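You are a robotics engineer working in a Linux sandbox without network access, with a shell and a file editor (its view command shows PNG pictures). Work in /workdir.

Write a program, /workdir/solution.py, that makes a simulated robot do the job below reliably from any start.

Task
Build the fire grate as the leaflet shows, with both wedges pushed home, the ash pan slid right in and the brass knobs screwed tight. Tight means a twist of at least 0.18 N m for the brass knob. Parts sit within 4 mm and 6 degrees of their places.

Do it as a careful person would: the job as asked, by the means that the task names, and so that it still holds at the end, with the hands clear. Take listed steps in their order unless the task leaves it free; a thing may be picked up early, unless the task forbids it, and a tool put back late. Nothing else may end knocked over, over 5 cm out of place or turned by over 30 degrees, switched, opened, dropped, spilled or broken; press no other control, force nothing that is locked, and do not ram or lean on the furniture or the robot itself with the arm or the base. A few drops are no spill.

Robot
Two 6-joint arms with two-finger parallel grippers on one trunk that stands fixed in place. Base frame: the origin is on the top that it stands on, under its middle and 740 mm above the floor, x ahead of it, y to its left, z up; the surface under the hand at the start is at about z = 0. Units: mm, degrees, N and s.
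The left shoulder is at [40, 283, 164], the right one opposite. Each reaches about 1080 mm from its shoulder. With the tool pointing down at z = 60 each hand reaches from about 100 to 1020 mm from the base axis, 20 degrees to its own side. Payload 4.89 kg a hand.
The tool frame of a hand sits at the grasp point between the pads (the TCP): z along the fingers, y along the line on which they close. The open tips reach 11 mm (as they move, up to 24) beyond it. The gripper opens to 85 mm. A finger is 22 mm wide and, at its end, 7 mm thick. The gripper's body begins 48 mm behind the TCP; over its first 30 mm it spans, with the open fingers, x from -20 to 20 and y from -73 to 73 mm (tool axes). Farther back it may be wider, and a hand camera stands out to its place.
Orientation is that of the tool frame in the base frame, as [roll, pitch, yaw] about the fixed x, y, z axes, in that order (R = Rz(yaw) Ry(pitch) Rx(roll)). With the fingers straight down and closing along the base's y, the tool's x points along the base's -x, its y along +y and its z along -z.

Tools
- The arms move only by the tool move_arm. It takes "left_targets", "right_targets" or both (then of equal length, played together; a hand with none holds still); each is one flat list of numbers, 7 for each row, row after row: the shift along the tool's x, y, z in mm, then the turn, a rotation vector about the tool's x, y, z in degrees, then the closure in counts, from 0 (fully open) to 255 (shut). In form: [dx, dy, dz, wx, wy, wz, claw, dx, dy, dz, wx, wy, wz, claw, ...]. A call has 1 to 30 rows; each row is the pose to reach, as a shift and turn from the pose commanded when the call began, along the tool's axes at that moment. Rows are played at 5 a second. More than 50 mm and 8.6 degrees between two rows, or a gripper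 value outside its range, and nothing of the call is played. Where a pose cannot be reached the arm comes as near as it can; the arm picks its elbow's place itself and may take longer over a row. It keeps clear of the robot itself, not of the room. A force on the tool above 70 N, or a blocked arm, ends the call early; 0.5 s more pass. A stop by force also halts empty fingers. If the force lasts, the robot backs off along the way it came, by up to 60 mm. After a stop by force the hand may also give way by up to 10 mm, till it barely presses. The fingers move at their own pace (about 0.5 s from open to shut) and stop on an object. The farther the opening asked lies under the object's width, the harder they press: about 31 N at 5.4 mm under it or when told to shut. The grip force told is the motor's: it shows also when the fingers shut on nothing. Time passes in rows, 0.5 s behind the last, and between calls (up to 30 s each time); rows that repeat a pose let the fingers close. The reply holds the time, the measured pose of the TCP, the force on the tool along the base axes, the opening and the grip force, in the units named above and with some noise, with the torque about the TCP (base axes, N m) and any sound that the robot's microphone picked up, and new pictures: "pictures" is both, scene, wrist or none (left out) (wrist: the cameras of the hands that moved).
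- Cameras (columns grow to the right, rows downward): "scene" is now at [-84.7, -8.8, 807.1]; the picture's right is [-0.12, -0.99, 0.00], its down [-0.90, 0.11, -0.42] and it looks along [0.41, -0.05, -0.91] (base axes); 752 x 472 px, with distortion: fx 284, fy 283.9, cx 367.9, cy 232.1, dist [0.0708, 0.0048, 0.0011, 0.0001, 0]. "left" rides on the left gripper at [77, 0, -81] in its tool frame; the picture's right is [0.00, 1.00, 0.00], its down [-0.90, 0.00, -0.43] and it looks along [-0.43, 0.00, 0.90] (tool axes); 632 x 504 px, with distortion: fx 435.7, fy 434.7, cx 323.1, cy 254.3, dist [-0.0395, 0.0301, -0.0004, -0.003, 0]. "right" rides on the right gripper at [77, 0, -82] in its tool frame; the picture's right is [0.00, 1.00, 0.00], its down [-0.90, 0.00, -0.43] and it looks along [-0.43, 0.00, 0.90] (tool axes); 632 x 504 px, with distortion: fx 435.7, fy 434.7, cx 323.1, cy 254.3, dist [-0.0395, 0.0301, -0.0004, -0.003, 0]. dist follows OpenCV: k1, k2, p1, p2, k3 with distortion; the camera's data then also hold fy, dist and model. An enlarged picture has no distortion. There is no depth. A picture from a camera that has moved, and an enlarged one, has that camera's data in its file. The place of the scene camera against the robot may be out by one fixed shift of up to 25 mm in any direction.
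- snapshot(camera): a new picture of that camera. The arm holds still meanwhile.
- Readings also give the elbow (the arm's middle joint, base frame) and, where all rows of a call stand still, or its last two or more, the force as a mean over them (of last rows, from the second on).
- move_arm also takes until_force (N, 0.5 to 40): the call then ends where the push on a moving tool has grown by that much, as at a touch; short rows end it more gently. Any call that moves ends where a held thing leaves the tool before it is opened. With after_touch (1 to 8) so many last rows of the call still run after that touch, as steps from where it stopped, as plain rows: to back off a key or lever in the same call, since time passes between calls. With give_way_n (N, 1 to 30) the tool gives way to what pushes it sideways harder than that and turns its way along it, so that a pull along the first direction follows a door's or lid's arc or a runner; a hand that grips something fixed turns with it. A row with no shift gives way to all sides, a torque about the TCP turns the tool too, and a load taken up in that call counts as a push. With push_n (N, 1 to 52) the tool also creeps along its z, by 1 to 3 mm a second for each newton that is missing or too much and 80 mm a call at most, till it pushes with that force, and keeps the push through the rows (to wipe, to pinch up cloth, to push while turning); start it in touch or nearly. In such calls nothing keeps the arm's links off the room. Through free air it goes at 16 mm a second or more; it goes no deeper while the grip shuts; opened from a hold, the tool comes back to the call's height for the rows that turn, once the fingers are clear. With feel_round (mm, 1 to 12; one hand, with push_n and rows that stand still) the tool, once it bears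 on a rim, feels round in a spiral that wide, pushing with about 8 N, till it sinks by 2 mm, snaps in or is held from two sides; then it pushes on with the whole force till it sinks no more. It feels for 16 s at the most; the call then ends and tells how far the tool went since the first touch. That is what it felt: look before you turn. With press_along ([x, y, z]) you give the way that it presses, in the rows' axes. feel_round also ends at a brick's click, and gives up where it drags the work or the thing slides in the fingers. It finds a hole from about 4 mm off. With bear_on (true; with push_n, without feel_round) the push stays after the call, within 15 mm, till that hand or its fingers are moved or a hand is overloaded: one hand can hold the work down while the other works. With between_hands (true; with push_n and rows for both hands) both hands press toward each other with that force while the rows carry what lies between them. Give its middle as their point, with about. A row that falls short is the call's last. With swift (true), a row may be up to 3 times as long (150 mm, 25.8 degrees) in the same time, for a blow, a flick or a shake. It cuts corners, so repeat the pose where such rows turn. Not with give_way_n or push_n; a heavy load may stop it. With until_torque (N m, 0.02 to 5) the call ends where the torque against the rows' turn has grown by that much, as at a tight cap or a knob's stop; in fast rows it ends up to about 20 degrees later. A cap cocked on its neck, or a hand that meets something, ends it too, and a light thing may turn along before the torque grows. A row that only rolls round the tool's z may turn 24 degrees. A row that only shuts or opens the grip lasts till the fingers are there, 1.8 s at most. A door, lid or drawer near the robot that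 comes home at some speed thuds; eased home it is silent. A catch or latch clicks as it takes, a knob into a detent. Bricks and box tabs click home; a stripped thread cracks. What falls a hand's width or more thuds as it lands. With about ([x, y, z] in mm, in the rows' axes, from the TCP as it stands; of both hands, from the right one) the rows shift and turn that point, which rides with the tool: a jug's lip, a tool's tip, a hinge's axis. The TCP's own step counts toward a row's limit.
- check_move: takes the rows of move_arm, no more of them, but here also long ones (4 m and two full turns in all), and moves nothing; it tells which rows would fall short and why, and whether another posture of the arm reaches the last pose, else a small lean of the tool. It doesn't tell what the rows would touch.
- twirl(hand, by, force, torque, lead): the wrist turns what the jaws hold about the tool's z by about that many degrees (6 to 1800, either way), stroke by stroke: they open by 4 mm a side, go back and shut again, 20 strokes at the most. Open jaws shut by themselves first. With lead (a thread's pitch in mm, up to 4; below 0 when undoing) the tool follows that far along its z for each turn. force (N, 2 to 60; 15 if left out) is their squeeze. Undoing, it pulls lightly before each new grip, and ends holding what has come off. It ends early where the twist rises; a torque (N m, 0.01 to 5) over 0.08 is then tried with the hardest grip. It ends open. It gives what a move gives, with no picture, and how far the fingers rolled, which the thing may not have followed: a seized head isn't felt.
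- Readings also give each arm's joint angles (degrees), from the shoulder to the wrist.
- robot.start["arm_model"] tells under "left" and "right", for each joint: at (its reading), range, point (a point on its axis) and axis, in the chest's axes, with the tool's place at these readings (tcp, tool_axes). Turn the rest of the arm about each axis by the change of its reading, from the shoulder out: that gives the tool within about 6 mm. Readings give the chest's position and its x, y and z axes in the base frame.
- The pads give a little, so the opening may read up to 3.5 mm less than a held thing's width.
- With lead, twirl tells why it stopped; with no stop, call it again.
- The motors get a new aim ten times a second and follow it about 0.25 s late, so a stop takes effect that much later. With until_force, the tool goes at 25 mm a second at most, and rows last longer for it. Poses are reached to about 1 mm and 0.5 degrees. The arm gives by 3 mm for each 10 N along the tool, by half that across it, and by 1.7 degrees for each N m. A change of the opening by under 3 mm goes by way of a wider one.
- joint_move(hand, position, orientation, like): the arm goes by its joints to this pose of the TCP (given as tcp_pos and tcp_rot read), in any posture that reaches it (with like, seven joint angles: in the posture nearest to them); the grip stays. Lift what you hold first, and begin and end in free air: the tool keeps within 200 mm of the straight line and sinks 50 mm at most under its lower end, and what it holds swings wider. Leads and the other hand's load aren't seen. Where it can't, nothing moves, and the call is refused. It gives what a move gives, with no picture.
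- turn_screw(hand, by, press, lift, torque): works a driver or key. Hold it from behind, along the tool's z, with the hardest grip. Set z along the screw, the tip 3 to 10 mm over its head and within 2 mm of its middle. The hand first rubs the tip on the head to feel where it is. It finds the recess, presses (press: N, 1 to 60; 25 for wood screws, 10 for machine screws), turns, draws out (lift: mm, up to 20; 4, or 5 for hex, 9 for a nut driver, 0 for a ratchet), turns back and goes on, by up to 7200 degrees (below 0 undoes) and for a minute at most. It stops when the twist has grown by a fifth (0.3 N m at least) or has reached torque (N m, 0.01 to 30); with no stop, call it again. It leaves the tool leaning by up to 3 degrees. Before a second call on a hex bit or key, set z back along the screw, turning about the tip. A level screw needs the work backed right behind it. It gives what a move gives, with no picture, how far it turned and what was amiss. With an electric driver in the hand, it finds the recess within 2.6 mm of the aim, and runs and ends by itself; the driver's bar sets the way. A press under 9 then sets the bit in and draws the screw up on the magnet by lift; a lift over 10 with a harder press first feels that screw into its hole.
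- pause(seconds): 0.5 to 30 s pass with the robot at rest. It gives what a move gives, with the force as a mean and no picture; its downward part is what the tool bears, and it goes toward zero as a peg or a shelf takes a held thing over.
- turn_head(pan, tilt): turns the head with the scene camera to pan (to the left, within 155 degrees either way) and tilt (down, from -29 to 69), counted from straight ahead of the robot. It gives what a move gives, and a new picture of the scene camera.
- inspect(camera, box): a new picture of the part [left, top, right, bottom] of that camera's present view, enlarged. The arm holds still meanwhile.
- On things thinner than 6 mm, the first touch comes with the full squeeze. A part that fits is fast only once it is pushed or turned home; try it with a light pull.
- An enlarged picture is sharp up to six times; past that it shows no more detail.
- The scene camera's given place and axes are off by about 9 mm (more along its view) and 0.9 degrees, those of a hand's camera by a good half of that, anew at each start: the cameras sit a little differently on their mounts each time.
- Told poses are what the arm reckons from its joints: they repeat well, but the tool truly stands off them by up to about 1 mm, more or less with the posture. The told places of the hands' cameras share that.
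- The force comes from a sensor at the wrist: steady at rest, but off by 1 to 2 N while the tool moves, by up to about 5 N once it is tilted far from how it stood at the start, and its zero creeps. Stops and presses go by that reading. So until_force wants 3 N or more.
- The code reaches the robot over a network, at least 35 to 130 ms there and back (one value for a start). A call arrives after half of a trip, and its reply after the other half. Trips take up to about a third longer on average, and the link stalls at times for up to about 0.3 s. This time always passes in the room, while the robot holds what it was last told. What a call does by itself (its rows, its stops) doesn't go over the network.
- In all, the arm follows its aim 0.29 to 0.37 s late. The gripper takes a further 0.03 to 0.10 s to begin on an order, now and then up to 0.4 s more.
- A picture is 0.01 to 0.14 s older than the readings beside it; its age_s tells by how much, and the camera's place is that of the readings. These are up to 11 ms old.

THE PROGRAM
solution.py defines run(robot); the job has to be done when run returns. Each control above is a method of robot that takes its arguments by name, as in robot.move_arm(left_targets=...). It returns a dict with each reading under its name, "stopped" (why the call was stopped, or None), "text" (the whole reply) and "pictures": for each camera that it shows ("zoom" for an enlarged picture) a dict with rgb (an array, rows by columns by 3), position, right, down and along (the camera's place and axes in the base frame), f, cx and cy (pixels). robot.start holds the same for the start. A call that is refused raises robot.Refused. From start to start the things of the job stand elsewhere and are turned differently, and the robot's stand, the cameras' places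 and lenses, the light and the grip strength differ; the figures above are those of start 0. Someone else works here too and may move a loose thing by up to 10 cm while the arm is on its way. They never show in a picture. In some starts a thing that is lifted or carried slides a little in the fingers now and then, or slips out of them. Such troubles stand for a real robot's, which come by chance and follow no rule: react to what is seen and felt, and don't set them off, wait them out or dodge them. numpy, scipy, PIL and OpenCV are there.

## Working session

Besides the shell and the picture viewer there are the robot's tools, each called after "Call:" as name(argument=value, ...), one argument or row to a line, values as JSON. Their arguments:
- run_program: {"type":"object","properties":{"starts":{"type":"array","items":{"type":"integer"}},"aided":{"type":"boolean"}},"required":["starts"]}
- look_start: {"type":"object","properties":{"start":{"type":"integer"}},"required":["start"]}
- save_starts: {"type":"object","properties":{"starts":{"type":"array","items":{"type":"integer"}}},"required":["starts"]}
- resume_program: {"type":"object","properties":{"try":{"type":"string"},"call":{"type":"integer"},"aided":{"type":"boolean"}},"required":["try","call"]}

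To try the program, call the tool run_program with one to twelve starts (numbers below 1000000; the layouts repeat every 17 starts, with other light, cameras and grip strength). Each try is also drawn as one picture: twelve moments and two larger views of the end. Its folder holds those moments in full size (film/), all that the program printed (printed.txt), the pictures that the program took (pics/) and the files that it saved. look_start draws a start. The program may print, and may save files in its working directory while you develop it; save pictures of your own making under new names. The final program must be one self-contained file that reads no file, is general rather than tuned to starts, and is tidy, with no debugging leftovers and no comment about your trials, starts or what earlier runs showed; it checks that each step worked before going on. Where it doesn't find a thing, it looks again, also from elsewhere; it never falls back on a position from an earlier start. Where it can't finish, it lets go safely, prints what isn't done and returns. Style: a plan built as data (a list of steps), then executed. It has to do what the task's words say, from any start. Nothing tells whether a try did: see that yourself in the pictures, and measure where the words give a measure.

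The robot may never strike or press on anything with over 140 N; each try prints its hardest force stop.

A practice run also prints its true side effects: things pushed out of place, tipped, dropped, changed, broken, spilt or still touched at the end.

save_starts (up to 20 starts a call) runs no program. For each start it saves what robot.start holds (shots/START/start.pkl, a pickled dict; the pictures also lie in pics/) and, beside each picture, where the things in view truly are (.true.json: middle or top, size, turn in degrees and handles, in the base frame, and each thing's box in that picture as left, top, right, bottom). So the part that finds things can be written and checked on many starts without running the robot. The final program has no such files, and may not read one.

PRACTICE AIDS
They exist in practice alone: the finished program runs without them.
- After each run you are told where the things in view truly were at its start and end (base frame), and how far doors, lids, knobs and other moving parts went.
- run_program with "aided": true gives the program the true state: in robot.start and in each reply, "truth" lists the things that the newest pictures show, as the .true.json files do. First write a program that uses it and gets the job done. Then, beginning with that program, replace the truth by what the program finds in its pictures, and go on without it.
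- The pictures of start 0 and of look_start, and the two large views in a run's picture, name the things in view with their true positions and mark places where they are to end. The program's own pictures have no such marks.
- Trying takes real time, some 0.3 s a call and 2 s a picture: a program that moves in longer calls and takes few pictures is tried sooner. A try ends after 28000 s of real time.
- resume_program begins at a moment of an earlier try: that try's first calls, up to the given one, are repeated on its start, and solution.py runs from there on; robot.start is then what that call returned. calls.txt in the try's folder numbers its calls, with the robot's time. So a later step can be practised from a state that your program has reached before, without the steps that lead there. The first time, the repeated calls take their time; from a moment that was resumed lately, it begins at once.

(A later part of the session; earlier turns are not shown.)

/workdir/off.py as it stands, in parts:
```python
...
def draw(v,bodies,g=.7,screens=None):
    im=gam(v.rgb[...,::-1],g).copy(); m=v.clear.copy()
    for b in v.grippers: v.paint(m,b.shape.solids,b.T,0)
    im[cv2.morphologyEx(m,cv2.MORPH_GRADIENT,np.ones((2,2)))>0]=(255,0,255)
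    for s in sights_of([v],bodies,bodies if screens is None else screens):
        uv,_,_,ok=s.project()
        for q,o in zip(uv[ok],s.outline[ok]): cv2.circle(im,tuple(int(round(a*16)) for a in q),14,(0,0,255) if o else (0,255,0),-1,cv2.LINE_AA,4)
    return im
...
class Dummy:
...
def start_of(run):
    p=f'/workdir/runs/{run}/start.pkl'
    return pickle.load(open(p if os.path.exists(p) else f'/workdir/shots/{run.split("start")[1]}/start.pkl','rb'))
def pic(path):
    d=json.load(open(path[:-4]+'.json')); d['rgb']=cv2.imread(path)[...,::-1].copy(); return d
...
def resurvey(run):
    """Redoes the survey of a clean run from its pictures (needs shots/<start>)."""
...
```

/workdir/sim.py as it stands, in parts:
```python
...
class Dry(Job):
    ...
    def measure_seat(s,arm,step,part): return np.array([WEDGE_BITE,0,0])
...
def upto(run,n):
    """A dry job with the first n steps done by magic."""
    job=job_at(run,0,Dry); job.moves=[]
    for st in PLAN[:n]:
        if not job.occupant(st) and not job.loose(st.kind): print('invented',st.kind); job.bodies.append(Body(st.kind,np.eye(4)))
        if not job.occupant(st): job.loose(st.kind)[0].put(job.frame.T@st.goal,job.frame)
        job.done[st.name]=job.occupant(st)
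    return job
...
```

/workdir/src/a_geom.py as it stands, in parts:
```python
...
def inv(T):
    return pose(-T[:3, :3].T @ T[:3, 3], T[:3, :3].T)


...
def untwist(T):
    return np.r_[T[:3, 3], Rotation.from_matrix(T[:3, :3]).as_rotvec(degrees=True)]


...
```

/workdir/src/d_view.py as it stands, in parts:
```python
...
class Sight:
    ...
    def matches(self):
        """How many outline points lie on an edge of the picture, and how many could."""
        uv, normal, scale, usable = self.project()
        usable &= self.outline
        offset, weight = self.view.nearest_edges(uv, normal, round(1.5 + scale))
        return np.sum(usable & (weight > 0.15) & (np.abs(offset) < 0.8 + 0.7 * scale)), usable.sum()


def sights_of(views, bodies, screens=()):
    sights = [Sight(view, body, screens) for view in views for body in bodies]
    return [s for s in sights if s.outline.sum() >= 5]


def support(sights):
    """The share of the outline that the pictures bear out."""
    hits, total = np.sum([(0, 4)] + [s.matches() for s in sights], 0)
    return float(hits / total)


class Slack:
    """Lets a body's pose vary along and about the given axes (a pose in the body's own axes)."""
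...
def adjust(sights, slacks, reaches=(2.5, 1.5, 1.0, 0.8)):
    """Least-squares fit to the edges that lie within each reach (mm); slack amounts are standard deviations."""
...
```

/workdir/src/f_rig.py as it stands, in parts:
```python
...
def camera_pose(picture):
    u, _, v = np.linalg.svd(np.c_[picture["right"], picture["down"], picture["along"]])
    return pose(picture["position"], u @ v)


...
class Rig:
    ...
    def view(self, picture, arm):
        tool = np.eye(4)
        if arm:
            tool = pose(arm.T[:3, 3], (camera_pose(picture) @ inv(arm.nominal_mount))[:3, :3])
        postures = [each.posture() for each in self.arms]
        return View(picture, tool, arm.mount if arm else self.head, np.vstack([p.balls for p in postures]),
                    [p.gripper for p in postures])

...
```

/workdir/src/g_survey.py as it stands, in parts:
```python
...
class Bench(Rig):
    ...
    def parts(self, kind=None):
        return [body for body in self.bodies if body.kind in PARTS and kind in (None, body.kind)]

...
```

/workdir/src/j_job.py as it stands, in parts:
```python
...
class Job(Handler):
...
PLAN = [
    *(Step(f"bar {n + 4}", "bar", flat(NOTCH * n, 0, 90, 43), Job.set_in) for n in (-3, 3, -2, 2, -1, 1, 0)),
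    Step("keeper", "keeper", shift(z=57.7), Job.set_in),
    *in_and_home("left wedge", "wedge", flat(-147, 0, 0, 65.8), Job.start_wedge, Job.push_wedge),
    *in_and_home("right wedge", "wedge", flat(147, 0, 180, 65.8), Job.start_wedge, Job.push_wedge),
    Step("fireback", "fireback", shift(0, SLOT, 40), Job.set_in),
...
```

```bash
cd /workdir && cat off.py; cat src/e_find.py
```

```text
import pickle,sys,time,glob,os
for f in sorted(glob.glob('/workdir/src/[a-w]_*.py')): exec(compile(open(f).read(),f,'exec'))
from tile import tile,gam
np.set_printoptions(suppress=True,precision=2,linewidth=170)
M0=twist([77,0,-81,-20,-20,88.38])
KIN={h:Kinematics(h,(60,420*(1 if h=='left' else -1),164)) for h in HANDS}
def told(p):
    u,_,w=np.linalg.svd(np.c_[p['right'],p['down'],p['along']]); return pose(p['position'],u@w)
def load(run):
    L=pickle.load(open(f'/workdir/runs/{run}/log.pkl','rb'))
    mounts={h:Body('mount',M0.copy()) for h in HANDS}; mounts['scene']=Body('mount',told(L[0]['pic']))
    st=pickle.load(open(f'/workdir/shots/{run.split("start")[1]}/start.pkl','rb'))
    V=[]
    for l in L:
        both=l.get('both') or {h:pose(st[h+'_tcp_pos'])@DOWN for h in HANDS}
        balls=np.vstack([KIN[h].balls(KIN[h].joints(both[h]),both[h]) for h in HANDS])
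        gs=[Body('gripper',both[h]) for h in HANDS]
        for g in gs: g.shape=gripper_shape(85)
        tool=np.eye(4) if l['cam']=='scene' else pose(l['tcp'][:3,3],told(l['pic'])[:3,:3]@M0[:3,:3].T)
        v=View(l['pic'],tool,mounts[l['cam']],balls,gs); v.tag=l['tag']; v.cam=l['cam']; v.told=told(l['pic']); V.append(v)
    return V,mounts
def draw(v,bodies,g=.7,screens=None):
    im=gam(v.rgb[...,::-1],g).copy(); m=v.clear.copy()
    for b in v.grippers: v.paint(m,b.shape.solids,b.T,0)
    im[cv2.morphologyEx(m,cv2.MORPH_GRADIENT,np.ones((2,2)))>0]=(255,0,255)
    for s in sights_of([v],bodies,bodies if screens is None else screens):
        uv,_,_,ok=s.project()
        for q,o in zip(uv[ok],s.outline[ok]): cv2.circle(im,tuple(int(round(a*16)) for a in q),14,(0,0,255) if o else (0,255,0),-1,cv2.LINE_AA,4)
    return im
def xyy(T): return np.r_[T[:2,3],heading(T[:3,0])]
def loadcal(s):
    V,M=load(f'006_start{s}'); m,F=pickle.load(open('/workdir/cal.pkl','rb'))[s]
    for k in M: M[k].local=m[k]
    return V,M,Body('frame',F)
def ray(v,u,w): return v.T[:3,3],unit(v.T[:3,:3]@np.r_[((u,w)-v.centre)/v.focal,1])
def tri(*o):
    A=np.zeros((3,3));b=np.zeros(3)
    for n,u,w in o:
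        c,d=ray(n,u,w); P=np.eye(3)-np.outer(d,d); A+=P; b+=P@c
    return np.linalg.solve(A,b)
def on(v,u,w,ax=2,val=0):
    c,d=ray(v,u,w); return c+d*(val-c[ax])/d[ax]
import json
class Dummy:
    class Refused(Exception): pass
    def __init__(s,start): s.start=start
def start_of(run):
    p=f'/workdir/runs/{run}/start.pkl'
    return pickle.load(open(p if os.path.exists(p) else f'/workdir/shots/{run.split("start")[1]}/start.pkl','rb'))
def pic(path):
    d=json.load(open(path[:-4]+'.json')); d['rgb']=cv2.imread(path)[...,::-1].copy(); return d
def pic_views(job,run,lo,hi):
    V=[]
    for f in sorted(glob.glob(f'/workdir/runs/{run}/pics/*.png'))[3:][lo:hi]:
        p=pic(f); cam=f.split('_')[-1][:-4]
        for a in job.arms: a.local=camera_pose(p)@inv(a.nominal_mount) if a.hand==cam else a.stands[0].gripper.T
        V.append(job.view(p,{a.hand:a for a in job.arms}.get(cam))); V[-1].cam=cam
    return V
RESUME,LAST=None,99
exec(compile(open('/workdir/src/y_dev.py').read(),'y_dev','exec')); np.set_printoptions(precision=1)
def job_at(run,ck=0,cls=None,robot=None):
    c=pickle.load(open(f'/workdir/runs/{run}/ck{ck if isinstance(ck,str) else "%02d"%ck}.pkl','rb')); job=(cls or Job)(robot or Dummy(start_of(run)),PLAN)
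    load_state(job,c); return job
def why(self,p,other,ignore=()):
    if p.q is None: return 'reach'
    balls,dots,whole=p.balls,np.vstack(p.dots),p.whole; moving=balls[BALL_LINKS>0]; m=np.minimum(p.q-JOINT_LOW,JOINT_HIGH-p.q)
    r={'joint%d'%m.argmin():5*(m.min()-2),'wall':self.wall-(whole[6:,1]+whole[6:,3]).max()-LINK_MARGIN,'table':(moving[:,2]-moving[:,3]).min()-LINK_MARGIN,
       'wrist':ball_gap(dots,balls[BALL_LINKS<6])-LINK_MARGIN,'own':ball_gap(np.r_[p.dots[0],balls[BALL_LINKS>4]],balls[BALL_LINKS<3])-OWN_ARM_MARGIN,'other':ball_gap(whole,other)-OTHER_ARM_MARGIN}
    for i,b in enumerate(self.bodies):
        if b not in ignore and b.on not in self.arms:
            r[b.kind+str(i)]=min(separation(x,b,30) for x in p.bodies); l=carry(inv(b.T),moving[:,:3])
            r['link-'+b.kind+str(i)]=(np.maximum(b.shape.distance(l),np.linalg.norm((np.abs(l-b.shape.middle)-b.shape.half).clip(0),axis=1))-moving[:,3]).min()-THING_MARGIN
    k=min(r,key=r.get); return '%s:%.0f'%(k,r[k])
def load_views(d):
    V=[]
    for png,f,c,clear,T,gs in d:
        G=[Body('gripper',g) for g,o in gs]
        for g,(_,o) in zip(G,gs): g.shape=gripper_shape(round(o))
        v=View(dict(rgb=cv2.imdecode(png,1),f=f[0],fy=f[1],cx=c[0],cy=c[1]),T,Body('mount',np.eye(4)),[],G); v.clear=np.unpackbits(clear).reshape(v.clear.shape); V.append(v)
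    return V
def read_log(run):
    f=open(f'/workdir/runs/{run}/log.pkl','rb'); L={}
    while True:
        try: n,*rest=pickle.load(f); L[n]=rest
        except EOFError: return L
def show_log(run,lo,hi):
    for n,(name,kw,r) in read_log(run).items():
        if lo<=n<=hi and name in('move_arm','twirl'):
            h=kw.get('hand') or [k for k in kw if 'targets' in k][0].split('_')[0]
            print(n,name,h,len(kw.get(h+'_targets',[]))//7,kw.get('until_force',''),r['time'],r[h+'_tcp_pos'],'F',r[h+'_contact_force'],'w',r[h+'_opening'],r[h+'_finger_force'],(r['stopped'] or '')[:70])
def at_call(job,L,n):
    for a in job.arms: a.read(L[n][2]); a.aim=a.T; a.jaws=float(a.opening)
def views_named(job,run,lo,hi):
    V=[]
    for f in sorted(glob.glob(f'/workdir/runs/{run}/pics/*.png'),key=lambda f:int(os.path.basename(f).split('_')[0])):
        n=int(os.path.basename(f).split('_')[0])
        if lo<=n<=hi:
            p=pic(f); cam=f.split('_')[-1][:-4]
            for a in job.arms: a.local=camera_pose(p)@inv(a.nominal_mount) if a.hand==cam else a.stands[0].gripper.T
            V.append(job.view(p,{a.hand:a for a in job.arms}.get(cam))); V[-1].cam=cam; V[-1].n=n
    return V
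def resurvey(run):
    """Redoes the survey of a clean run from its pictures (needs shots/<start>)."""
    job=Job(Dummy(start_of(run)),PLAN); V=views_named(job,run,1,70)
    job.leaflet.local,_=match_print(job.overview,job.leaflet); job.bodies.append(job.leaflet)
    scan(sights_of([job.overview],[job.table],job.bodies),sliding(job.table,200,8),9,25000)
    job.zoom=lambda *a:V[0]; job.bodies.append(job.frame); job.frame.local=job.find_frame(); del job.zoom
    k=[i for i,v in enumerate(V) if v.cam=='zoom'][1]; close=V[1:k+1]; print('cal',calibrate(close,job.frame)); views=V[k+1:k+13]
    job.leaflet.local,_=match_print(job.overview,job.leaflet); job.fit_furniture([job.overview,*views])
    chart=Chart(views,job.table,job.bodies); found=[b for kind,n in LAID_OUT.items() for b in chart.find(kind,n)]
    fine_tune(close+views,[job.frame,*found],job.bodies+found); job.fit_furniture([job.overview,*views]); job.bodies+=found
    job.robot.n=0; job.robot.last=dict(job.robot.start)
    for a in job.arms: a.read(job.robot.start)
    d=os.getcwd(); os.chdir(f'/workdir/runs/{run}'); job.checkpoint(PLAN[0],True); os.chdir(d); return job
@lru_cache(maxsize=None)
def pic_index(run): return [(f[:-5]+'.png',json.load(open(f))) for f in glob.glob(f'/workdir/runs/{run}/pics/*.json') if 'true' not in f]
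def pic_of_call(run,L,n):
    (cam,p),=L[n][2]['pictures'].items()
    c=[f for f,d in pic_index(run) if f.endswith(cam+'.png') and math.dist(d['position'],p['position'])<.01 and math.dist(d['along'],p['along'])<1e-4 and abs(d['cx']-p['cx'])<.1]
    return pic(min(c,key=lambda f:abs(int(os.path.basename(f).split('_')[0])-n))) if c else None


# ---------------------------------------------------------------------------
# Finding things on the table
# ---------------------------------------------------------------------------

BORNE_OUT, CERTAIN = 0.6, 0.78
CELL = 2.0
CHART_SIZE = (396, 596)
CARGO = {"fireback holder": [("fireback", shift(z=8))], "post holder": [("post", shift(x, 0, 4)) for x in (-29, 29)]}
SCREENS = ("mast", "leaflet")
LONG = ("bar", "keeper", "plain rail", "twisted rail")
# The parts whose outline is the same either way up, and their heights.
REVERSIBLE = {"keeper": 8, "plain rail": 12, "twisted rail": 12, "pan": 24}
SIDES_UP = [turn(X, 0), turn(X, 90), turn(X, -90), turn(Y, -90), turn(Y, 90), turn(X, 180)]


def with_cargo(body):
    return [body] + [Body(kind, local, body) for kind, local in CARGO.get(body.kind, ())]


def spread_out(points, count):
    chosen, distance = [], np.full(len(points), np.inf)
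    while len(chosen) < min(count, len(points)):
        chosen.append(points[distance.argmax()])
        distance = np.minimum(distance, np.linalg.norm(points - chosen[-1], axis=1))
    return np.array(chosen)


@lru_cache(maxsize=None)
def stencil(kind):
    """For a thing that stands upright: its pose, points on its top, and points on the table around it."""
    group = with_cargo(Body(kind, np.eye(4)))
    corners = np.vstack([carry(b.T, b.shape.corners) for b in group])
    step = 1.0 + 0.012 * group[0].shape.radius
    axes = [np.arange(low, high, step) for low, high in zip(corners.min(0) - (9, 9, 0), corners.max(0) + 9)]
    grid = np.stack(np.meshgrid(*axes[:2], [0.0], indexing="ij"), -1)[:, :, 0]
    for z in np.arange(corners[:, 2].max() - 0.5, 0, -1.5):
        for body in group:
            bare = np.nonzero(grid[..., 2] == 0)
            grid[(*bare, 2)] = z * (body.shape.distance(carry(inv(body.T), grid[bare] + z * Z)) < step / 4)
    covered = grid[..., 2] > 0
    inward, outward = (step * cv2.distanceTransform(np.uint8(m), cv2.DIST_L2, 3) for m in (covered, ~covered))
    top = spread_out(grid[np.abs(inward - 5) < 3.1], 50)
    grid[..., 2] = cv2.dilate(grid[..., 2], np.ones((2 * round(8 / step) + 1,) * 2))
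    around = spread_out(grid[np.abs(outward - 6.5) < 1.7], 50)
    centre = np.r_[top[np.linalg.norm(top - top.mean(0), axis=1).argmin(), :2], 0]
    return pose(-centre), top - centre, around - centre


def overlap(body, others):
    points = carry(body.T, body.shape.points[::3])
    return any(np.mean(other.shape.distance(carry(inv(other.T), points)) < 1.0) > 0.12 for other in others)


def drift(body, T):
    """How far any corner of a body is from where it would be in another pose."""
    return np.abs(carry(body.T - T, body.shape.corners)).max()


def well_seen(sights):
    return sum(s.matches()[1] >= 12 for s in sights) >= 2


def refit(views, group, screens, mm, degrees):
    """Fits the first body of a group, which carries the others, where it stands. Returns the support."""
    scan(sights_of(views, group, screens), sliding(group[0], mm, degrees), 2.5)
    return settle(sights_of(views, group, screens), sliding(group[0], 3, 5))


def slid_lengthwise(part, views, screens):
    """Whether a long part fits clearly better farther along its length, which its long edges alone would not show."""
    here, there, others = Body(part.kind, part.T), Body(part.kind, part.T), [b for b in screens if b is not part]
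    if part.kind in LONG and part.on is None:
        scan(sights_of(views, [there], others), Slack(there, (110, 3, 0, 0, 0, 1)), 2.5, 2000)
    if drift(there, part.T) < 8:
        return False
    shares = [settle(sights_of(views, [body], others), sliding(body, 3, 5)) for body in (here, there)]
    return shares[1] > shares[0] + 0.07


class Chart:
    """Where, by several views, something other than the bare table or a known body is seen."""

    def __init__(self, views, table, known):
        self.views, self.known, self.maps = views, list(known), []
        self.T = table.T @ shift(*-np.multiply(CHART_SIZE, CELL / 2))
        for view in views:
            free = self.uncovered(view, self.known)
            if free.sum() > 500:
                light = np.log(self.from_above(view, view.image ** 2 / 4 - 8) + 1e-3)
                hue, level = light[..., ::2] - light[..., 1:2], light[..., 1]
                odd_hue = np.linalg.norm(hue - np.median(hue[free], 0), axis=2)
                table_level = np.minimum(np.where(free, level, 0), np.percentile(level[free], 90))
                table_level = cv2.morphologyEx(np.float32(table_level), cv2.MORPH_CLOSE, np.ones((21, 21)))
                thing = np.maximum(ramp(odd_hue, 0.05, 0.12), ramp(table_level - level, 0.25, 0.6))
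                self.maps.append((view, np.float32(np.dstack([thing * free, free]))))

    def from_above(self, view, image):
        L = (inv(view.T) @ self.T)[:3, [0, 1, 3]] * (CELL, CELL, 1)
        return cv2.warpPerspective(image, view.K @ L, CHART_SIZE, flags=cv2.INTER_LINEAR | cv2.WARP_INVERSE_MAP)

    def uncovered(self, view, bodies):
        mask = view.clear.copy()
        for body in [*bodies, *view.grippers]:
            view.paint(mask, body.shape.solids, body.T, 0)
        return self.from_above(view, cv2.erode(mask, np.ones((5, 5)))) > 0

    def layer(self, z):
        """For each cell at a height, the share of views that see something along it."""
        total = np.zeros((*CHART_SIZE[::-1], 2), np.float32)
        for view, chart in self.maps:
            x, y, height = carry(inv(self.T), view.T[:3, 3])
            k = max(0.05, 1 - z / height)
            toward_camera = np.array([[k, 0, (1 - k) * x / CELL], [0, k, (1 - k) * y / CELL]])
            total += cv2.warpAffine(chart, toward_camera, CHART_SIZE)
        return np.pad((total[..., 0] + 0.04) / (total[..., 1] + 0.1), 120, constant_values=0.4)

    def guesses(self, kind, count):
        """The poses at which a thing's stencil suits the chart best, with their scores."""
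        layer = lru_cache(maxsize=None)(self.layer)
        rest, top, around = stencil(kind)
        width, points, found = layer(0).shape[1], np.r_[top, around], []
        weights = np.r_[np.full(len(top), 1 / len(top)), np.full(len(around), -0.7 / len(around))]
        heights = 5 * np.rint(points[:, 2] / 5)
        anchors = np.flatnonzero(layer(heights[np.abs(top[:, :2]).sum(1).argmin()]) > 0.45)
        best, best_yaw = np.zeros(len(anchors)), np.zeros(len(anchors))
        for yaw in np.arange(0, 360, 450 / SHAPES[kind].radius):
            offsets = np.rint(carry(turn(Z, yaw), points)[:, :2] / CELL).astype(int) @ (1, width)
            score = sum(w * layer(z).take(anchors + o) for w, z, o in zip(weights, heights, offsets))
            best_yaw[score > best] = yaw
            best = np.maximum(best, score)
        places = CELL * (np.c_[anchors % width, anchors // width] - 120)
        while len(found) < count and best.max(initial=0) > 0.35:
            i = best.argmax()
            found.append((float(best[i]), self.T @ flat(*places[i], best_yaw[i]) @ rest))
            best[np.linalg.norm(places - places[i], axis=1) < 20] = 0
        return found

    def find(self, kind, wanted):
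        """Up to `wanted` things of a kind that are not yet known, each followed by what it carries."""
        trials, sure = [], {}
        for score, T in self.guesses(kind, 6 * wanted + 6):
            group = with_cargo(Body(kind, T))
            better = [body for body in sure if sure[body] > score + 0.12]
            if len(better) < wanted and len(trials) < 3 * wanted + 6 and not overlap(group[0], self.known + better):
                share = refit(self.views, group, self.known + group, 8, 12)
                trials.append((share + score / 2, share, group))
                if share > CERTAIN and not overlap(group[0], sure):
                    sure[group[0]] = score
        found = []
        for _, share, group in sorted(trials, key=lambda trial: -trial[0]):
            if share > BORNE_OUT and len(found) < wanted and not overlap(group[0], self.known):
                found.append(group)
                self.known += group
        print('   find', kind, [(round(s, 2), round(2 * (m - s), 2)) for m, s, g in trials if g in found], 'not', max([(round(s, 2), round(2 * (m - s), 2)) for m, s, g in trials if not overlap(g[0], self.known)], default=0))  #DBG
        for view, chart in self.maps:
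            chart *= self.uncovered(view, sum(found, []))[..., None]
        return sum(found, [])


def near_brass(view):
    warmth = np.log(view.image[..., 0] / view.image[..., 2])
    return cv2.dilate(np.uint8(warmth > np.median(warmth) + 0.15), np.ones((7, 7)))


def turned_over(part):
    return part.T @ shift(z=REVERSIBLE[part.kind]) @ turn(Y, 180)


def at_rest(part):
    """Tidies the measured pose of a part: the right way up if both ways look alike, and level if it nearly is."""
    T = part.T
    if T[2, 2] < 0 and part.kind in REVERSIBLE:
        T = turned_over(part)
    if T[2, 2] > math.cos(2.5 / part.shape.radius) and abs(T[2, 3]) < 3:
        T = flat(*part.middle[:2], heading(T[:3, 0])) @ shift(*-part.shape.middle[:2])
    part.put(T)
    part.put(shift(z=max(0, -part.lowest)) @ T)
    return part


def tell_side_up(pan, views, screens):
    """Corrects which side of the pan is up, by whether the edge of its floor shows."""
    upright, overturned = sorted((pan.T, turned_over(pan)), key=lambda T: -T[2, 2])
    others = [body for body in screens if body is not pan]
    sights = sights_of(views, [Body("pan floor", upright)], [Body("pan", upright), *others])
    if sum(s.matches()[1] for s in sights) > 200:
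        pan.put(upright if support(sights) > 0.22 else overturned)


class Clues:
    """The edges in some views that no known body explains, and the points in space at which they meet."""

    def __init__(self, views, table, known, brass=False):
        self.views, self.known, self.brass = views, list(known), brass
        self.maps = [self.unexplained(view, table) for view in views]
        grid = carry(table.T, np.mgrid[-396:400:8, -596:600:8, 6:170:10].reshape(3, -1).T)
        near, seen = np.zeros((2, len(grid)))
        for view, maps in zip(views, self.maps):
            local = carry(inv(view.T), grid)
            distance = maps.min(0)[view.cells(view.pixels(local))]
            seen += distance < UNSEEN
            near += (distance < UNSEEN) & (distance * local[:, 2] < 6 * view.focal[0])
        share = near / (seen + 1)
        self.points, self.weights = grid[share > 0.55], share[share > 0.55] ** 8

    def unexplained(self, view, table):
        """Edge maps of what is not known, in which what lies behind known bodies counts as unseen."""
        mask, covered = np.zeros((2, *view.clear.shape), np.uint8)
        view.paint(mask, [box(x, x + 99, y, y + 99, 0, 0) for x in range(-396, 396, 99) for y in range(-594, 594, 99)],
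                   table.T, 1)
        for body in [*view.grippers, *(body for body in self.known if body.kind in SCREENS)]:
            view.paint(mask, body.shape.solids, body.T, 0)
        mask = cv2.erode(mask & view.clear, np.ones((9, 9)))
        for body in self.known:
            view.paint(covered, body.shape.solids, body.T, 1)
            sight = Sight(view, body, self.known, most=3000)
            ends = [view.pixels(carry(sight.L, sight.points + mm * sight.tangents)) for mm in (-2, 2)]
            if len(sight.points):
                cv2.polylines(mask, np.stack(ends, 1).round().astype(np.int32), False, 0, 5)
        maps = view.edge_maps((mask & near_brass(view) if self.brass else mask) > 0)
        return np.where((covered >= mask) & (maps > 3), UNSEEN, maps)

    def spots(self, count):
        """The places at which most is unexplained."""
        weights, found = self.weights.copy(), []
        centres = self.points[np.argsort(-weights)[:3000:6]]
        around = cdist(centres, self.points)
        while len(found) < count and weights.any():
            best = ((around < 40) @ weights).argmax()
            found.append(centres[best])
            weights[around[best] < 160] = 0
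        return found

    def guess(self, shape, side_up, rng, count=12000):
        """The pose with about that side up in which a shape explains the clues best."""
        probe = cdist(spread_out(shape.points, 40), shape.points).argmin(1)
        points, tangents = shape.points[probe] - shape.middle, shape.tangents[probe]

        def score(R, t, tolerance):
            t[:, 2] = np.maximum(t[:, 2], -(R[:, 2] @ points.T).min(1))
            return sum(view.fitness(maps, R, t, points, tangents, tolerance, unseen=0.22)
                       for view, maps in zip(self.views, self.maps))

        angles = np.c_[rng.normal(size=(count, 2)) * rng.choice([2, 12, 25], (count, 1)), rng.uniform(0, 360, count)]
        R = Rotation.from_euler("xyz", angles, degrees=True).as_matrix() @ side_up[:3, :3]
        t = rng.choice(self.points, count, p=self.weights / self.weights.sum())
        t -= np.einsum("nij,nj->ni", R, rng.choice(points, count))
        t[::2, 2] = 0
        scores = np.concatenate([score(R[i:i + 1000], t[i:i + 1000], 8) for i in range(0, count, 1000)])
        for keep, tolerance in ((80, 7), (60, 6), (40, 5), (30, 4), (20, 3), (10, 2.5), (5, 2), (3, 2)):
            each = 1200 // keep
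            best = np.repeat(np.argsort(-scores)[:keep], each)
            steps = rng.normal(size=(keep, each, 6)) * tolerance * rng.uniform(0.2, 0.9, (keep, each, 1))
            steps[:, 0] = 0
            steps = steps.reshape(-1, 6) / np.r_[1, 1, 1, np.sqrt(shape.half @ shape.half - shape.half ** 2)]
            R, t = R[best] @ Rotation.from_rotvec(steps[:, 3:]).as_matrix(), t[best] + steps[:, :3]
            scores = score(R, t, tolerance).reshape(keep, -1)
            scores = np.where(scores == scores.max(1, keepdims=True), scores, 0).ravel()
        return pose(t[scores.argmax()], R[scores.argmax()]) @ pose(-shape.middle)

    def freshness(self, sights):
        """The share of a body's outline that lies on unexplained edges."""
        hits = sum(s.view.fitness(self.maps[self.views.index(s.view)], s.body.T[None, :3, :3], s.body.T[None, :3, 3],
                                  s.points[s.outline], s.tangents[s.outline], 2, unseen=0)[0] for s in sights)
        return hits / (sum(s.matches()[1] for s in sights) + 4)

    def merit(self, body, likely=False):
        """Fits a body, and tells how well the views bear it out; 0 if they don't, or if nothing carries it."""
        before, slack = body.T, sliding if likely else floating
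        scan(sights_of(self.views, [body], self.known), slack(body, 3, 250 / body.shape.radius), 2)
        for _ in range(3):
            sights = sights_of(self.views, [body], self.known)
            share = settle(sights, slack(body, 3, 10)) + 0.2 * self.brass
        fresh, seen = self.freshness(sights) + 0.1 * self.brass, sum(s.matches()[1] for s in sights)
        if likely and drift(body, before) < 8:
            share, fresh = share + 0.08, fresh + 0.2
        merit = (2 * share + fresh) * (seen / (seen + 1.5 * body.shape.radius / body.shape.spacing)) ** 2
        gaps = [max(separation(body, other, 9), 0 if other.kind in CARGO else -9) for other in self.known]
        rest = min(body.lowest, *gaps)
        return merit * (well_seen(sights) and share > 0.74 and fresh > 0.38 and merit > 1.86 and abs(rest) < 4.5)

    def find(self, kind, likely):
        """A part of a kind, in one of the likely poses or in any other; or None."""
        rng = np.random.default_rng(0)
        merits = {body: self.merit(body, level) for level in (True, False) for body in (Body(kind, T) for T in likely)}
        for _ in range(3):
            guesses = [Body(kind, self.guess(SHAPES[kind], side_up, rng)) for side_up in SIDES_UP if self.weights.any()]
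            for body in guesses:
                merits[body] = self.merit(body)
                self.weights[np.linalg.norm(self.points - body.middle, axis=1) < 35] = 0
            best = max(merits, key=merits.get)
            if merits[best]:
                print('   found', kind, round(merits[best], 2), best.middle, best.T[2, :3])  #DBG
                return at_rest(best)
        print('   not found', kind)  #DBG
        return None
```

Call:
save_starts(
  starts=[138],
)

```text
shots/138: start.pkl, pics/000_scene.true.json, pics/000_right.true.json, pics/000_left.true.json
```

```bash
cd /workdir && cat > t89.py <<'E'
from sim import *
run='036_start138'
if not os.path.exists(f'runs/{run}/ck00.pkl'): resurvey(run)
j=upto(run,15)
job=Job(Dummy(start_of(run)),PLAN); job.__dict__.update(j.__dict__); job.robot.n=0
L,R=job.arms
def views(n):
    P=[pic(f'runs/{run}/pics/{n}_left.png'),pic(f'runs/{run}/pics/{n+1}_zoom.png'),pic(f'runs/{run}/pics/{n+2}_zoom.png')]
    L.local=camera_pose(P[0])@inv(L.nominal_mount); R.local=camera_pose(P[2])@inv(R.nominal_mount); L.opening=R.opening=85; L.jaws=R.jaws=85
    return [job.view(P[0],L),job.view(P[1],None),job.view(P[2],R)]
V=views(450); it=iter(V); job.snap=job.zoom=lambda *a:next(it); job.watcher=R
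pan=job.parts('pan')[0]; st=PLAN[14]; print(st.name)
os.chdir('v')
try: print(job.measure_seat(L,st,pan))
except Trouble as e: print(e)
print([s.matches() for s in sights_of(V,[pan],job.bodies)])
a=[draw(v,[pan],screens=job.bodies) for v in V]
pan.local=st.goal; S=sights_of(V,[pan],job.bodies); adjust(S,[Slack(pan,(2,2,0,0,0,1))],(4,2.5,1.5,1)); print(support(S),[s.matches() for s in S],untwist(inv(st.goal)@pan.local))
b=[draw(v,[pan],screens=job.bodies) for v in V]
def fit(im): o=np.zeros((504,632,3),np.uint8); im=cv2.resize(im,(632,int(632*im.shape[0]/im.shape[1]))); o[:im.shape[0]]=im; return o
cv2.imwrite('a.png',np.vstack([np.hstack([fit(i) for i in r]) for r in (a,b)]))
E
python3 t89.py 2>&1 | tail -22
```

```text
   frame [0.38, 0.36, 0.38, 0.97]
cal 0.8987341772151899
   find fireback holder [(0.9, 0.49)] not (0.36, 0.47)
   find post holder [(0.98, 0.61)] not (0.25, 0.52)
   find pan [(0.84, 0.63)] not 0
   find keeper [(0.98, 0.82)] not 0
   find plain rail [(0.99, 0.7)] not 0
   find twisted rail [(0.76, 0.72)] not (0.47, 0.52)
   find bar [(0.9, 0.9), (0.94, 0.89), (0.95, 0.85), (0.83, 0.8), (0.94, 0.78), (0.79, 0.77), (0.79, 0.76)] not 0
   find knob [(0.96, 0.89), (0.95, 0.84)] not 0
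   find wedge [(0.94, 0.83), (0.9, 0.77)] not 0
CK 00 bar 1 call 0 t 0.0 cpu 27
ash pan home
     frame [-0.7 -0.7 -0.   0.   0.  -0. ] [0.9, 0.92, 0.96] [-0.7  0.4  0.7] [0.8 1.3 1.3]
     seat 0 [0.86, 0.8] [ 0.5  0.8 -1.9 -1.  -0.7 -0.5]
the pan is not seen in its place
[(np.int64(65), np.int64(71)), (np.int64(19), np.int64(24)), (np.int64(18), np.int64(18))]
0.776 [(np.int64(57), np.int64(71)), (np.int64(25), np.int64(35)), (np.int64(15), np.int64(15))] [-0.6  0.4  0.   0.   0.   0.1]
```

View /workdir/v/a.png

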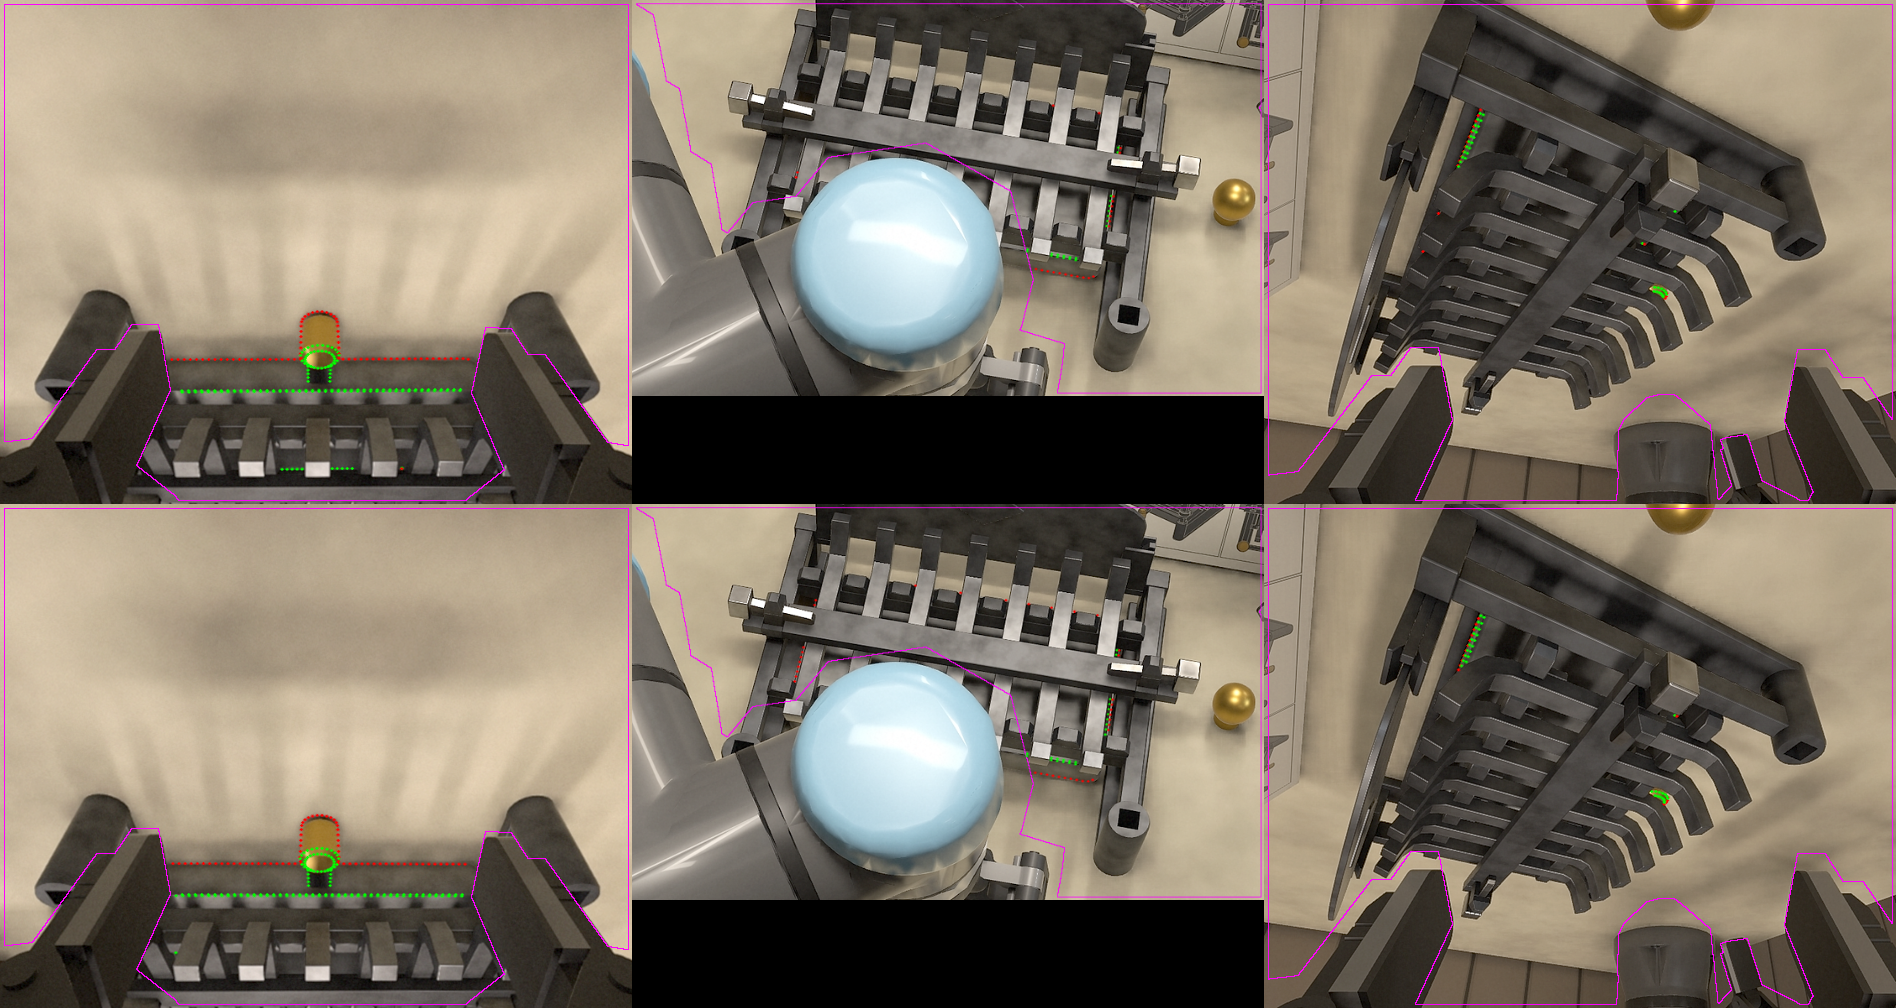

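```bash
cd /workdir && cat > t90.py <<'E'
import re,glob,collections,numpy as np
np.set_printoptions(suppress=True,precision=2,linewidth=170)
D=collections.defaultdict(list)
for f in sorted(glob.glob('runs/02[0-9]_*/printed.txt')):
    kind=None
    for l in open(f):
        m=re.match(r'CK \S+ (.*) call',l)
        if m: kind=re.sub(r'left |right | \d','',m[1])
        m=re.match(r'\s+seat (\d+) \[(.*?), (.*?)\] \[(.*)\]',l)
        if m and kind:
            try: D[kind].append((f.split('/')[1],int(m[1]),float(m[2]),float(m[3]),np.array(m[4].split(),float)))
            except: pass
for k,v in D.items():
    d=np.array([b-a for _,_,a,b,_ in v]); s=np.array([max(a,b) for _,_,a,b,_ in v])
    print(k,len(v),'margin pct',np.percentile(d,[0,5,25,50]),'share pct',np.percentile(s,[0,5,50]))
    for x in v:
        if x[2]>=x[3]: print('    ',*x)
E
python3 t90.py
```

```text
bar 363 margin pct [-0.01  0.04  0.06  0.07] share pct [0.94 0.96 1.02]
     022_start93 138 0.97 0.96 [-0.2 -0.8  0.2 -1.1 -0.1  0.2]
keeper 52 margin pct [0.03 0.04 0.06 0.07] share pct [0.94 0.96 1.01]
wedge in 104 margin pct [0.03 0.06 0.08 0.09] share pct [0.9  0.95 0.99]
wedge home 133 margin pct [0.05 0.06 0.07 0.07] share pct [0.88 0.92 1.01]
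fireback 52 margin pct [0.03 0.06 0.07 0.07] share pct [0.88 0.89 0.96]
ash pan in 54 margin pct [0.02 0.04 0.06 0.07] share pct [0.77 0.79 0.87]
ash pan home 56 margin pct [-0.02  0.02  0.04  0.06] share pct [0.6  0.77 0.85]
     021_start59 416 0.84 0.82 [ 0.3 -2.3 -0.4 -1.6 -0.  -0.3]
     028_start95 418 0.85 0.84 [-0.7  0.3 -1.3 -0.9  0.5  0.4]
post 103 margin pct [0.05 0.06 0.07 0.07] share pct [0.93 0.96 1.01]
plain rail 51 margin pct [-0.07  0.01  0.05  0.07] share pct [0.82 0.88 0.97]
     021_start55 543 0.94 0.88 [  0.2  -0.8   1.3  -0.1  -1.1 179.9]
     028_start89 498 0.96 0.89 [  -0.2   -0.1    0.5    0.1    1.  -179.5]
     029_start106 488 0.96 0.96 [   0.1   -0.3    0.6    0.2    1.3 -180. ]
twisted rail 51 margin pct [0.   0.06 0.07 0.07] share pct [0.87 0.91 0.99]
     021_start66 570 0.87 0.87 [0.5 0.5 0.  0.  0.  0.4]
knob in 102 margin pct [0.05 0.06 0.07 0.07] share pct [0.96 1.   1.02]
knob home 204 margin pct [0.04 0.06 0.07 0.07] share pct [0.94 0.97 1.01]
```

```bash
cd /workdir && grep -A14 "seat 488" runs/029_start106/printed.txt | cut -c1-170; echo; grep -B3 -A5 "seat 498" runs/028_start89/printed.txt | cut -c1-170; echo; grep -A10 "seat 543" runs/021_start55/printed.txt | cut -c1-170; grep -h -B1 "ash pan home:" runs/02[89]_*/printed.txt | grep seat
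```

```text
     seat 488 [0.96, 0.96] [   0.1   -0.3    0.6    0.2    1.3 -180. ]
plain rail: 0.7 mm from its place
CK 18 twisted rail call 489 t 1003.0 cpu 87
   move twisted rail [ 185. -382.    0.] left at [78.9  0.  28.2] z [-0.3  0.  -1. ] open 22.2 cost 11.7
     look 492 0.9 [ 0.6 -0.7  0.   0.   0.  -0. ]
     down 494 [-0.5  0.4 -0.4  0.1  0.1  0. ] F [-1.1  0.  -1. ] M [ -2. -16.   3.] w 22.1
     lifted 496 F [-0.7  0.2 -3.3] M [  8. -11.   1.] w 9.0
     grip 498 [0.91, 0.87] [-0.1 -0.2 -1.   0.7  0.1  0.2]
      [501] stopped in row 12 (left hand): touch
   move twisted rail [380. 140.   0.] left at [ 0.   0.  26.1] z [ 0.  0. -1.] open 33 cost 1.7
     look 520 0.82 [ 0.4 -0.6  0.   0.   0.   0.3]
     down 522 [ 0.  -0.6 -0.8  0.   0.1 -0.2] F [-1.2  0.2 -1.1] M [ -4. -17.   0.] w 33.3
     lifted 524 F [-1.   0.1 -3.2] M [  0. -12.  -3.] w 11.5
     frame [ 0.1  0.4 -0.1 -0.  -0.  -0. ] [0.81, 0.88, 0.91] [-0.8 -0.7  0.6] [-1.2  1.1 -0.3]
     grip 529 [0.94, 0.87] [ 0.5  0.  -0.5 -1.7 -0.1 -0. ]

      [492] stopped in row 17 (left hand): touch
     in 492 [-0.   0.1 -0.6  0.2  0.  -0.3] F [ 0.2 -1.1 -1.9] M [14.  2.  0.] w 12.1
     frame [-0.2  0.   0.3  0.   0.  -0. ] [0.78, 0.92, 0.91] [-1.  -0.   0.4] [-0.5  0.8  0.5]
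     seat 498 [0.96, 0.89] [  -0.2   -0.1    0.5    0.1    1.  -179.5]
plain rail: 0.6 mm from its place
CK 18 twisted rail call 499 t 1197.6 cpu 105
   move twisted rail [ 184. -383.    0.] left at [100.9   0.   28.2] z [-0.3  0.  -1. ] open 30.2 cost 12.3
     look 502 0.88 [ 2.2 -0.8  0.   0.   0.   0. ]
     down 504 [-0.  -0.3 -0.  -0.3  0.1 -0.3] F [ 0.1 -1.   1.1] M [15.  3.  2.] w 30.4

     seat 543 [0.94, 0.88] [  0.2  -0.8   1.3  -0.1  -1.1 179.9]
CK 18 twisted rail call 544 t 1101.4 cpu 77
   move twisted rail [ 185. -383.    0.] right at [100.5   0.   28.3] z [-0.5  0.  -0.9] open 30.2 cost 8.5
     look 547 0.91 [ 0.8 -0.1  0.   0.   0.  -0. ]
     down 549 [-0.3  0.2 -0.7  0.2  0.   0. ] F [-1.3 -1.1 -0.1] M [ 11. -17.   8.] w 29.9
     lifted 551 F [-1.5 -0.9 -1.8] M [ 20. -20.   9.] w 8.6
     grip 553 [0.38, 0.76] [  6.1   0.1   4.7   0.6 -15.5  -0.1]
      [556] stopped in row 12 (right hand): touch
   move twisted rail [ 275. -280.    0.] left at [ 0.   0.  26.1] z [ 0.  0. -1.] open 33 cost 3.7
     look 574 0.79 [-0.1  0.1  0.   0.   0.  -0.3]
     down 576 [-0.2 -0.2 -0.1  0.1 -0.1  0.1] F [-0.2  0.1  0.1] M [-4. -3.  4.] w 32.8
     seat 378 [0.76, 0.79] [ 0.5  0.8 -0.1  0.   0.   0.4]
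     seat 396 [0.85, 0.92] [ 0.3  0.9 -0.4 -0.   0.  -0.4]
     seat 499 [0.76, 0.83] [ 0.1  0.9 -0.2 -0.   0.   0.3]
     seat 430 [0.89, 0.95] [-0.2  0.8 -0.5  0.  -0.   0.1]
     seat 380 [0.64, 0.69] [ 0.4  0.6 -1.2  0.   0.  -0. ]
     seat 408 [0.73, 0.78] [ 0.8  0.9 -1.  -0.   0.  -0.1]
     seat 418 [0.85, 0.84] [-0.7  0.3 -1.3 -0.9  0.5  0.4]
     seat 422 [0.84, 0.85] [-0.6  0.7 -0.8  0.  -0.   0.2]
     seat 426 [0.88, 0.95] [ 0.4  1.  -0.8  0.  -0.  -0.3]
     seat 403 [0.84, 0.91] [ 0.6  0.9 -0.4 -0.  -0.  -0.2]
     seat 415 [0.83, 0.9] [-0.4  0.5 -0.8 -0.  -0.   0.2]
     seat 369 [0.91, 0.99] [ 0.4  0.8 -0.1  0.  -0.  -0.2]
     seat 376 [0.73, 0.79] [-0.1  1.  -0.3 -0.  -0.  -0.1]
     seat 421 [0.84, 0.93] [-0.9  0.8 -0.2  0.  -0.  -0. ]
     seat 385 [0.87, 0.91] [ 0.4  1.  -0.7 -0.  -0.  -0.4]
     seat 422 [0.76, 0.83] [ 1.   0.8 -0.8 -0.  -0.  -0. ]
     seat 436 [0.89, 0.93] [-0.   0.9 -0.8  0.   0.  -0.1]
     seat 367 [0.73, 0.85] [-0.1  0.9 -0.7  0.  -0.   0.2]
     seat 379 [0.83, 0.92] [ 0.4  0.9 -0.2 -0.   0.  -0.3]
     seat 376 [0.88, 0.95] [ 0.1  0.9 -0.2 -0.   0.  -0.2]
```

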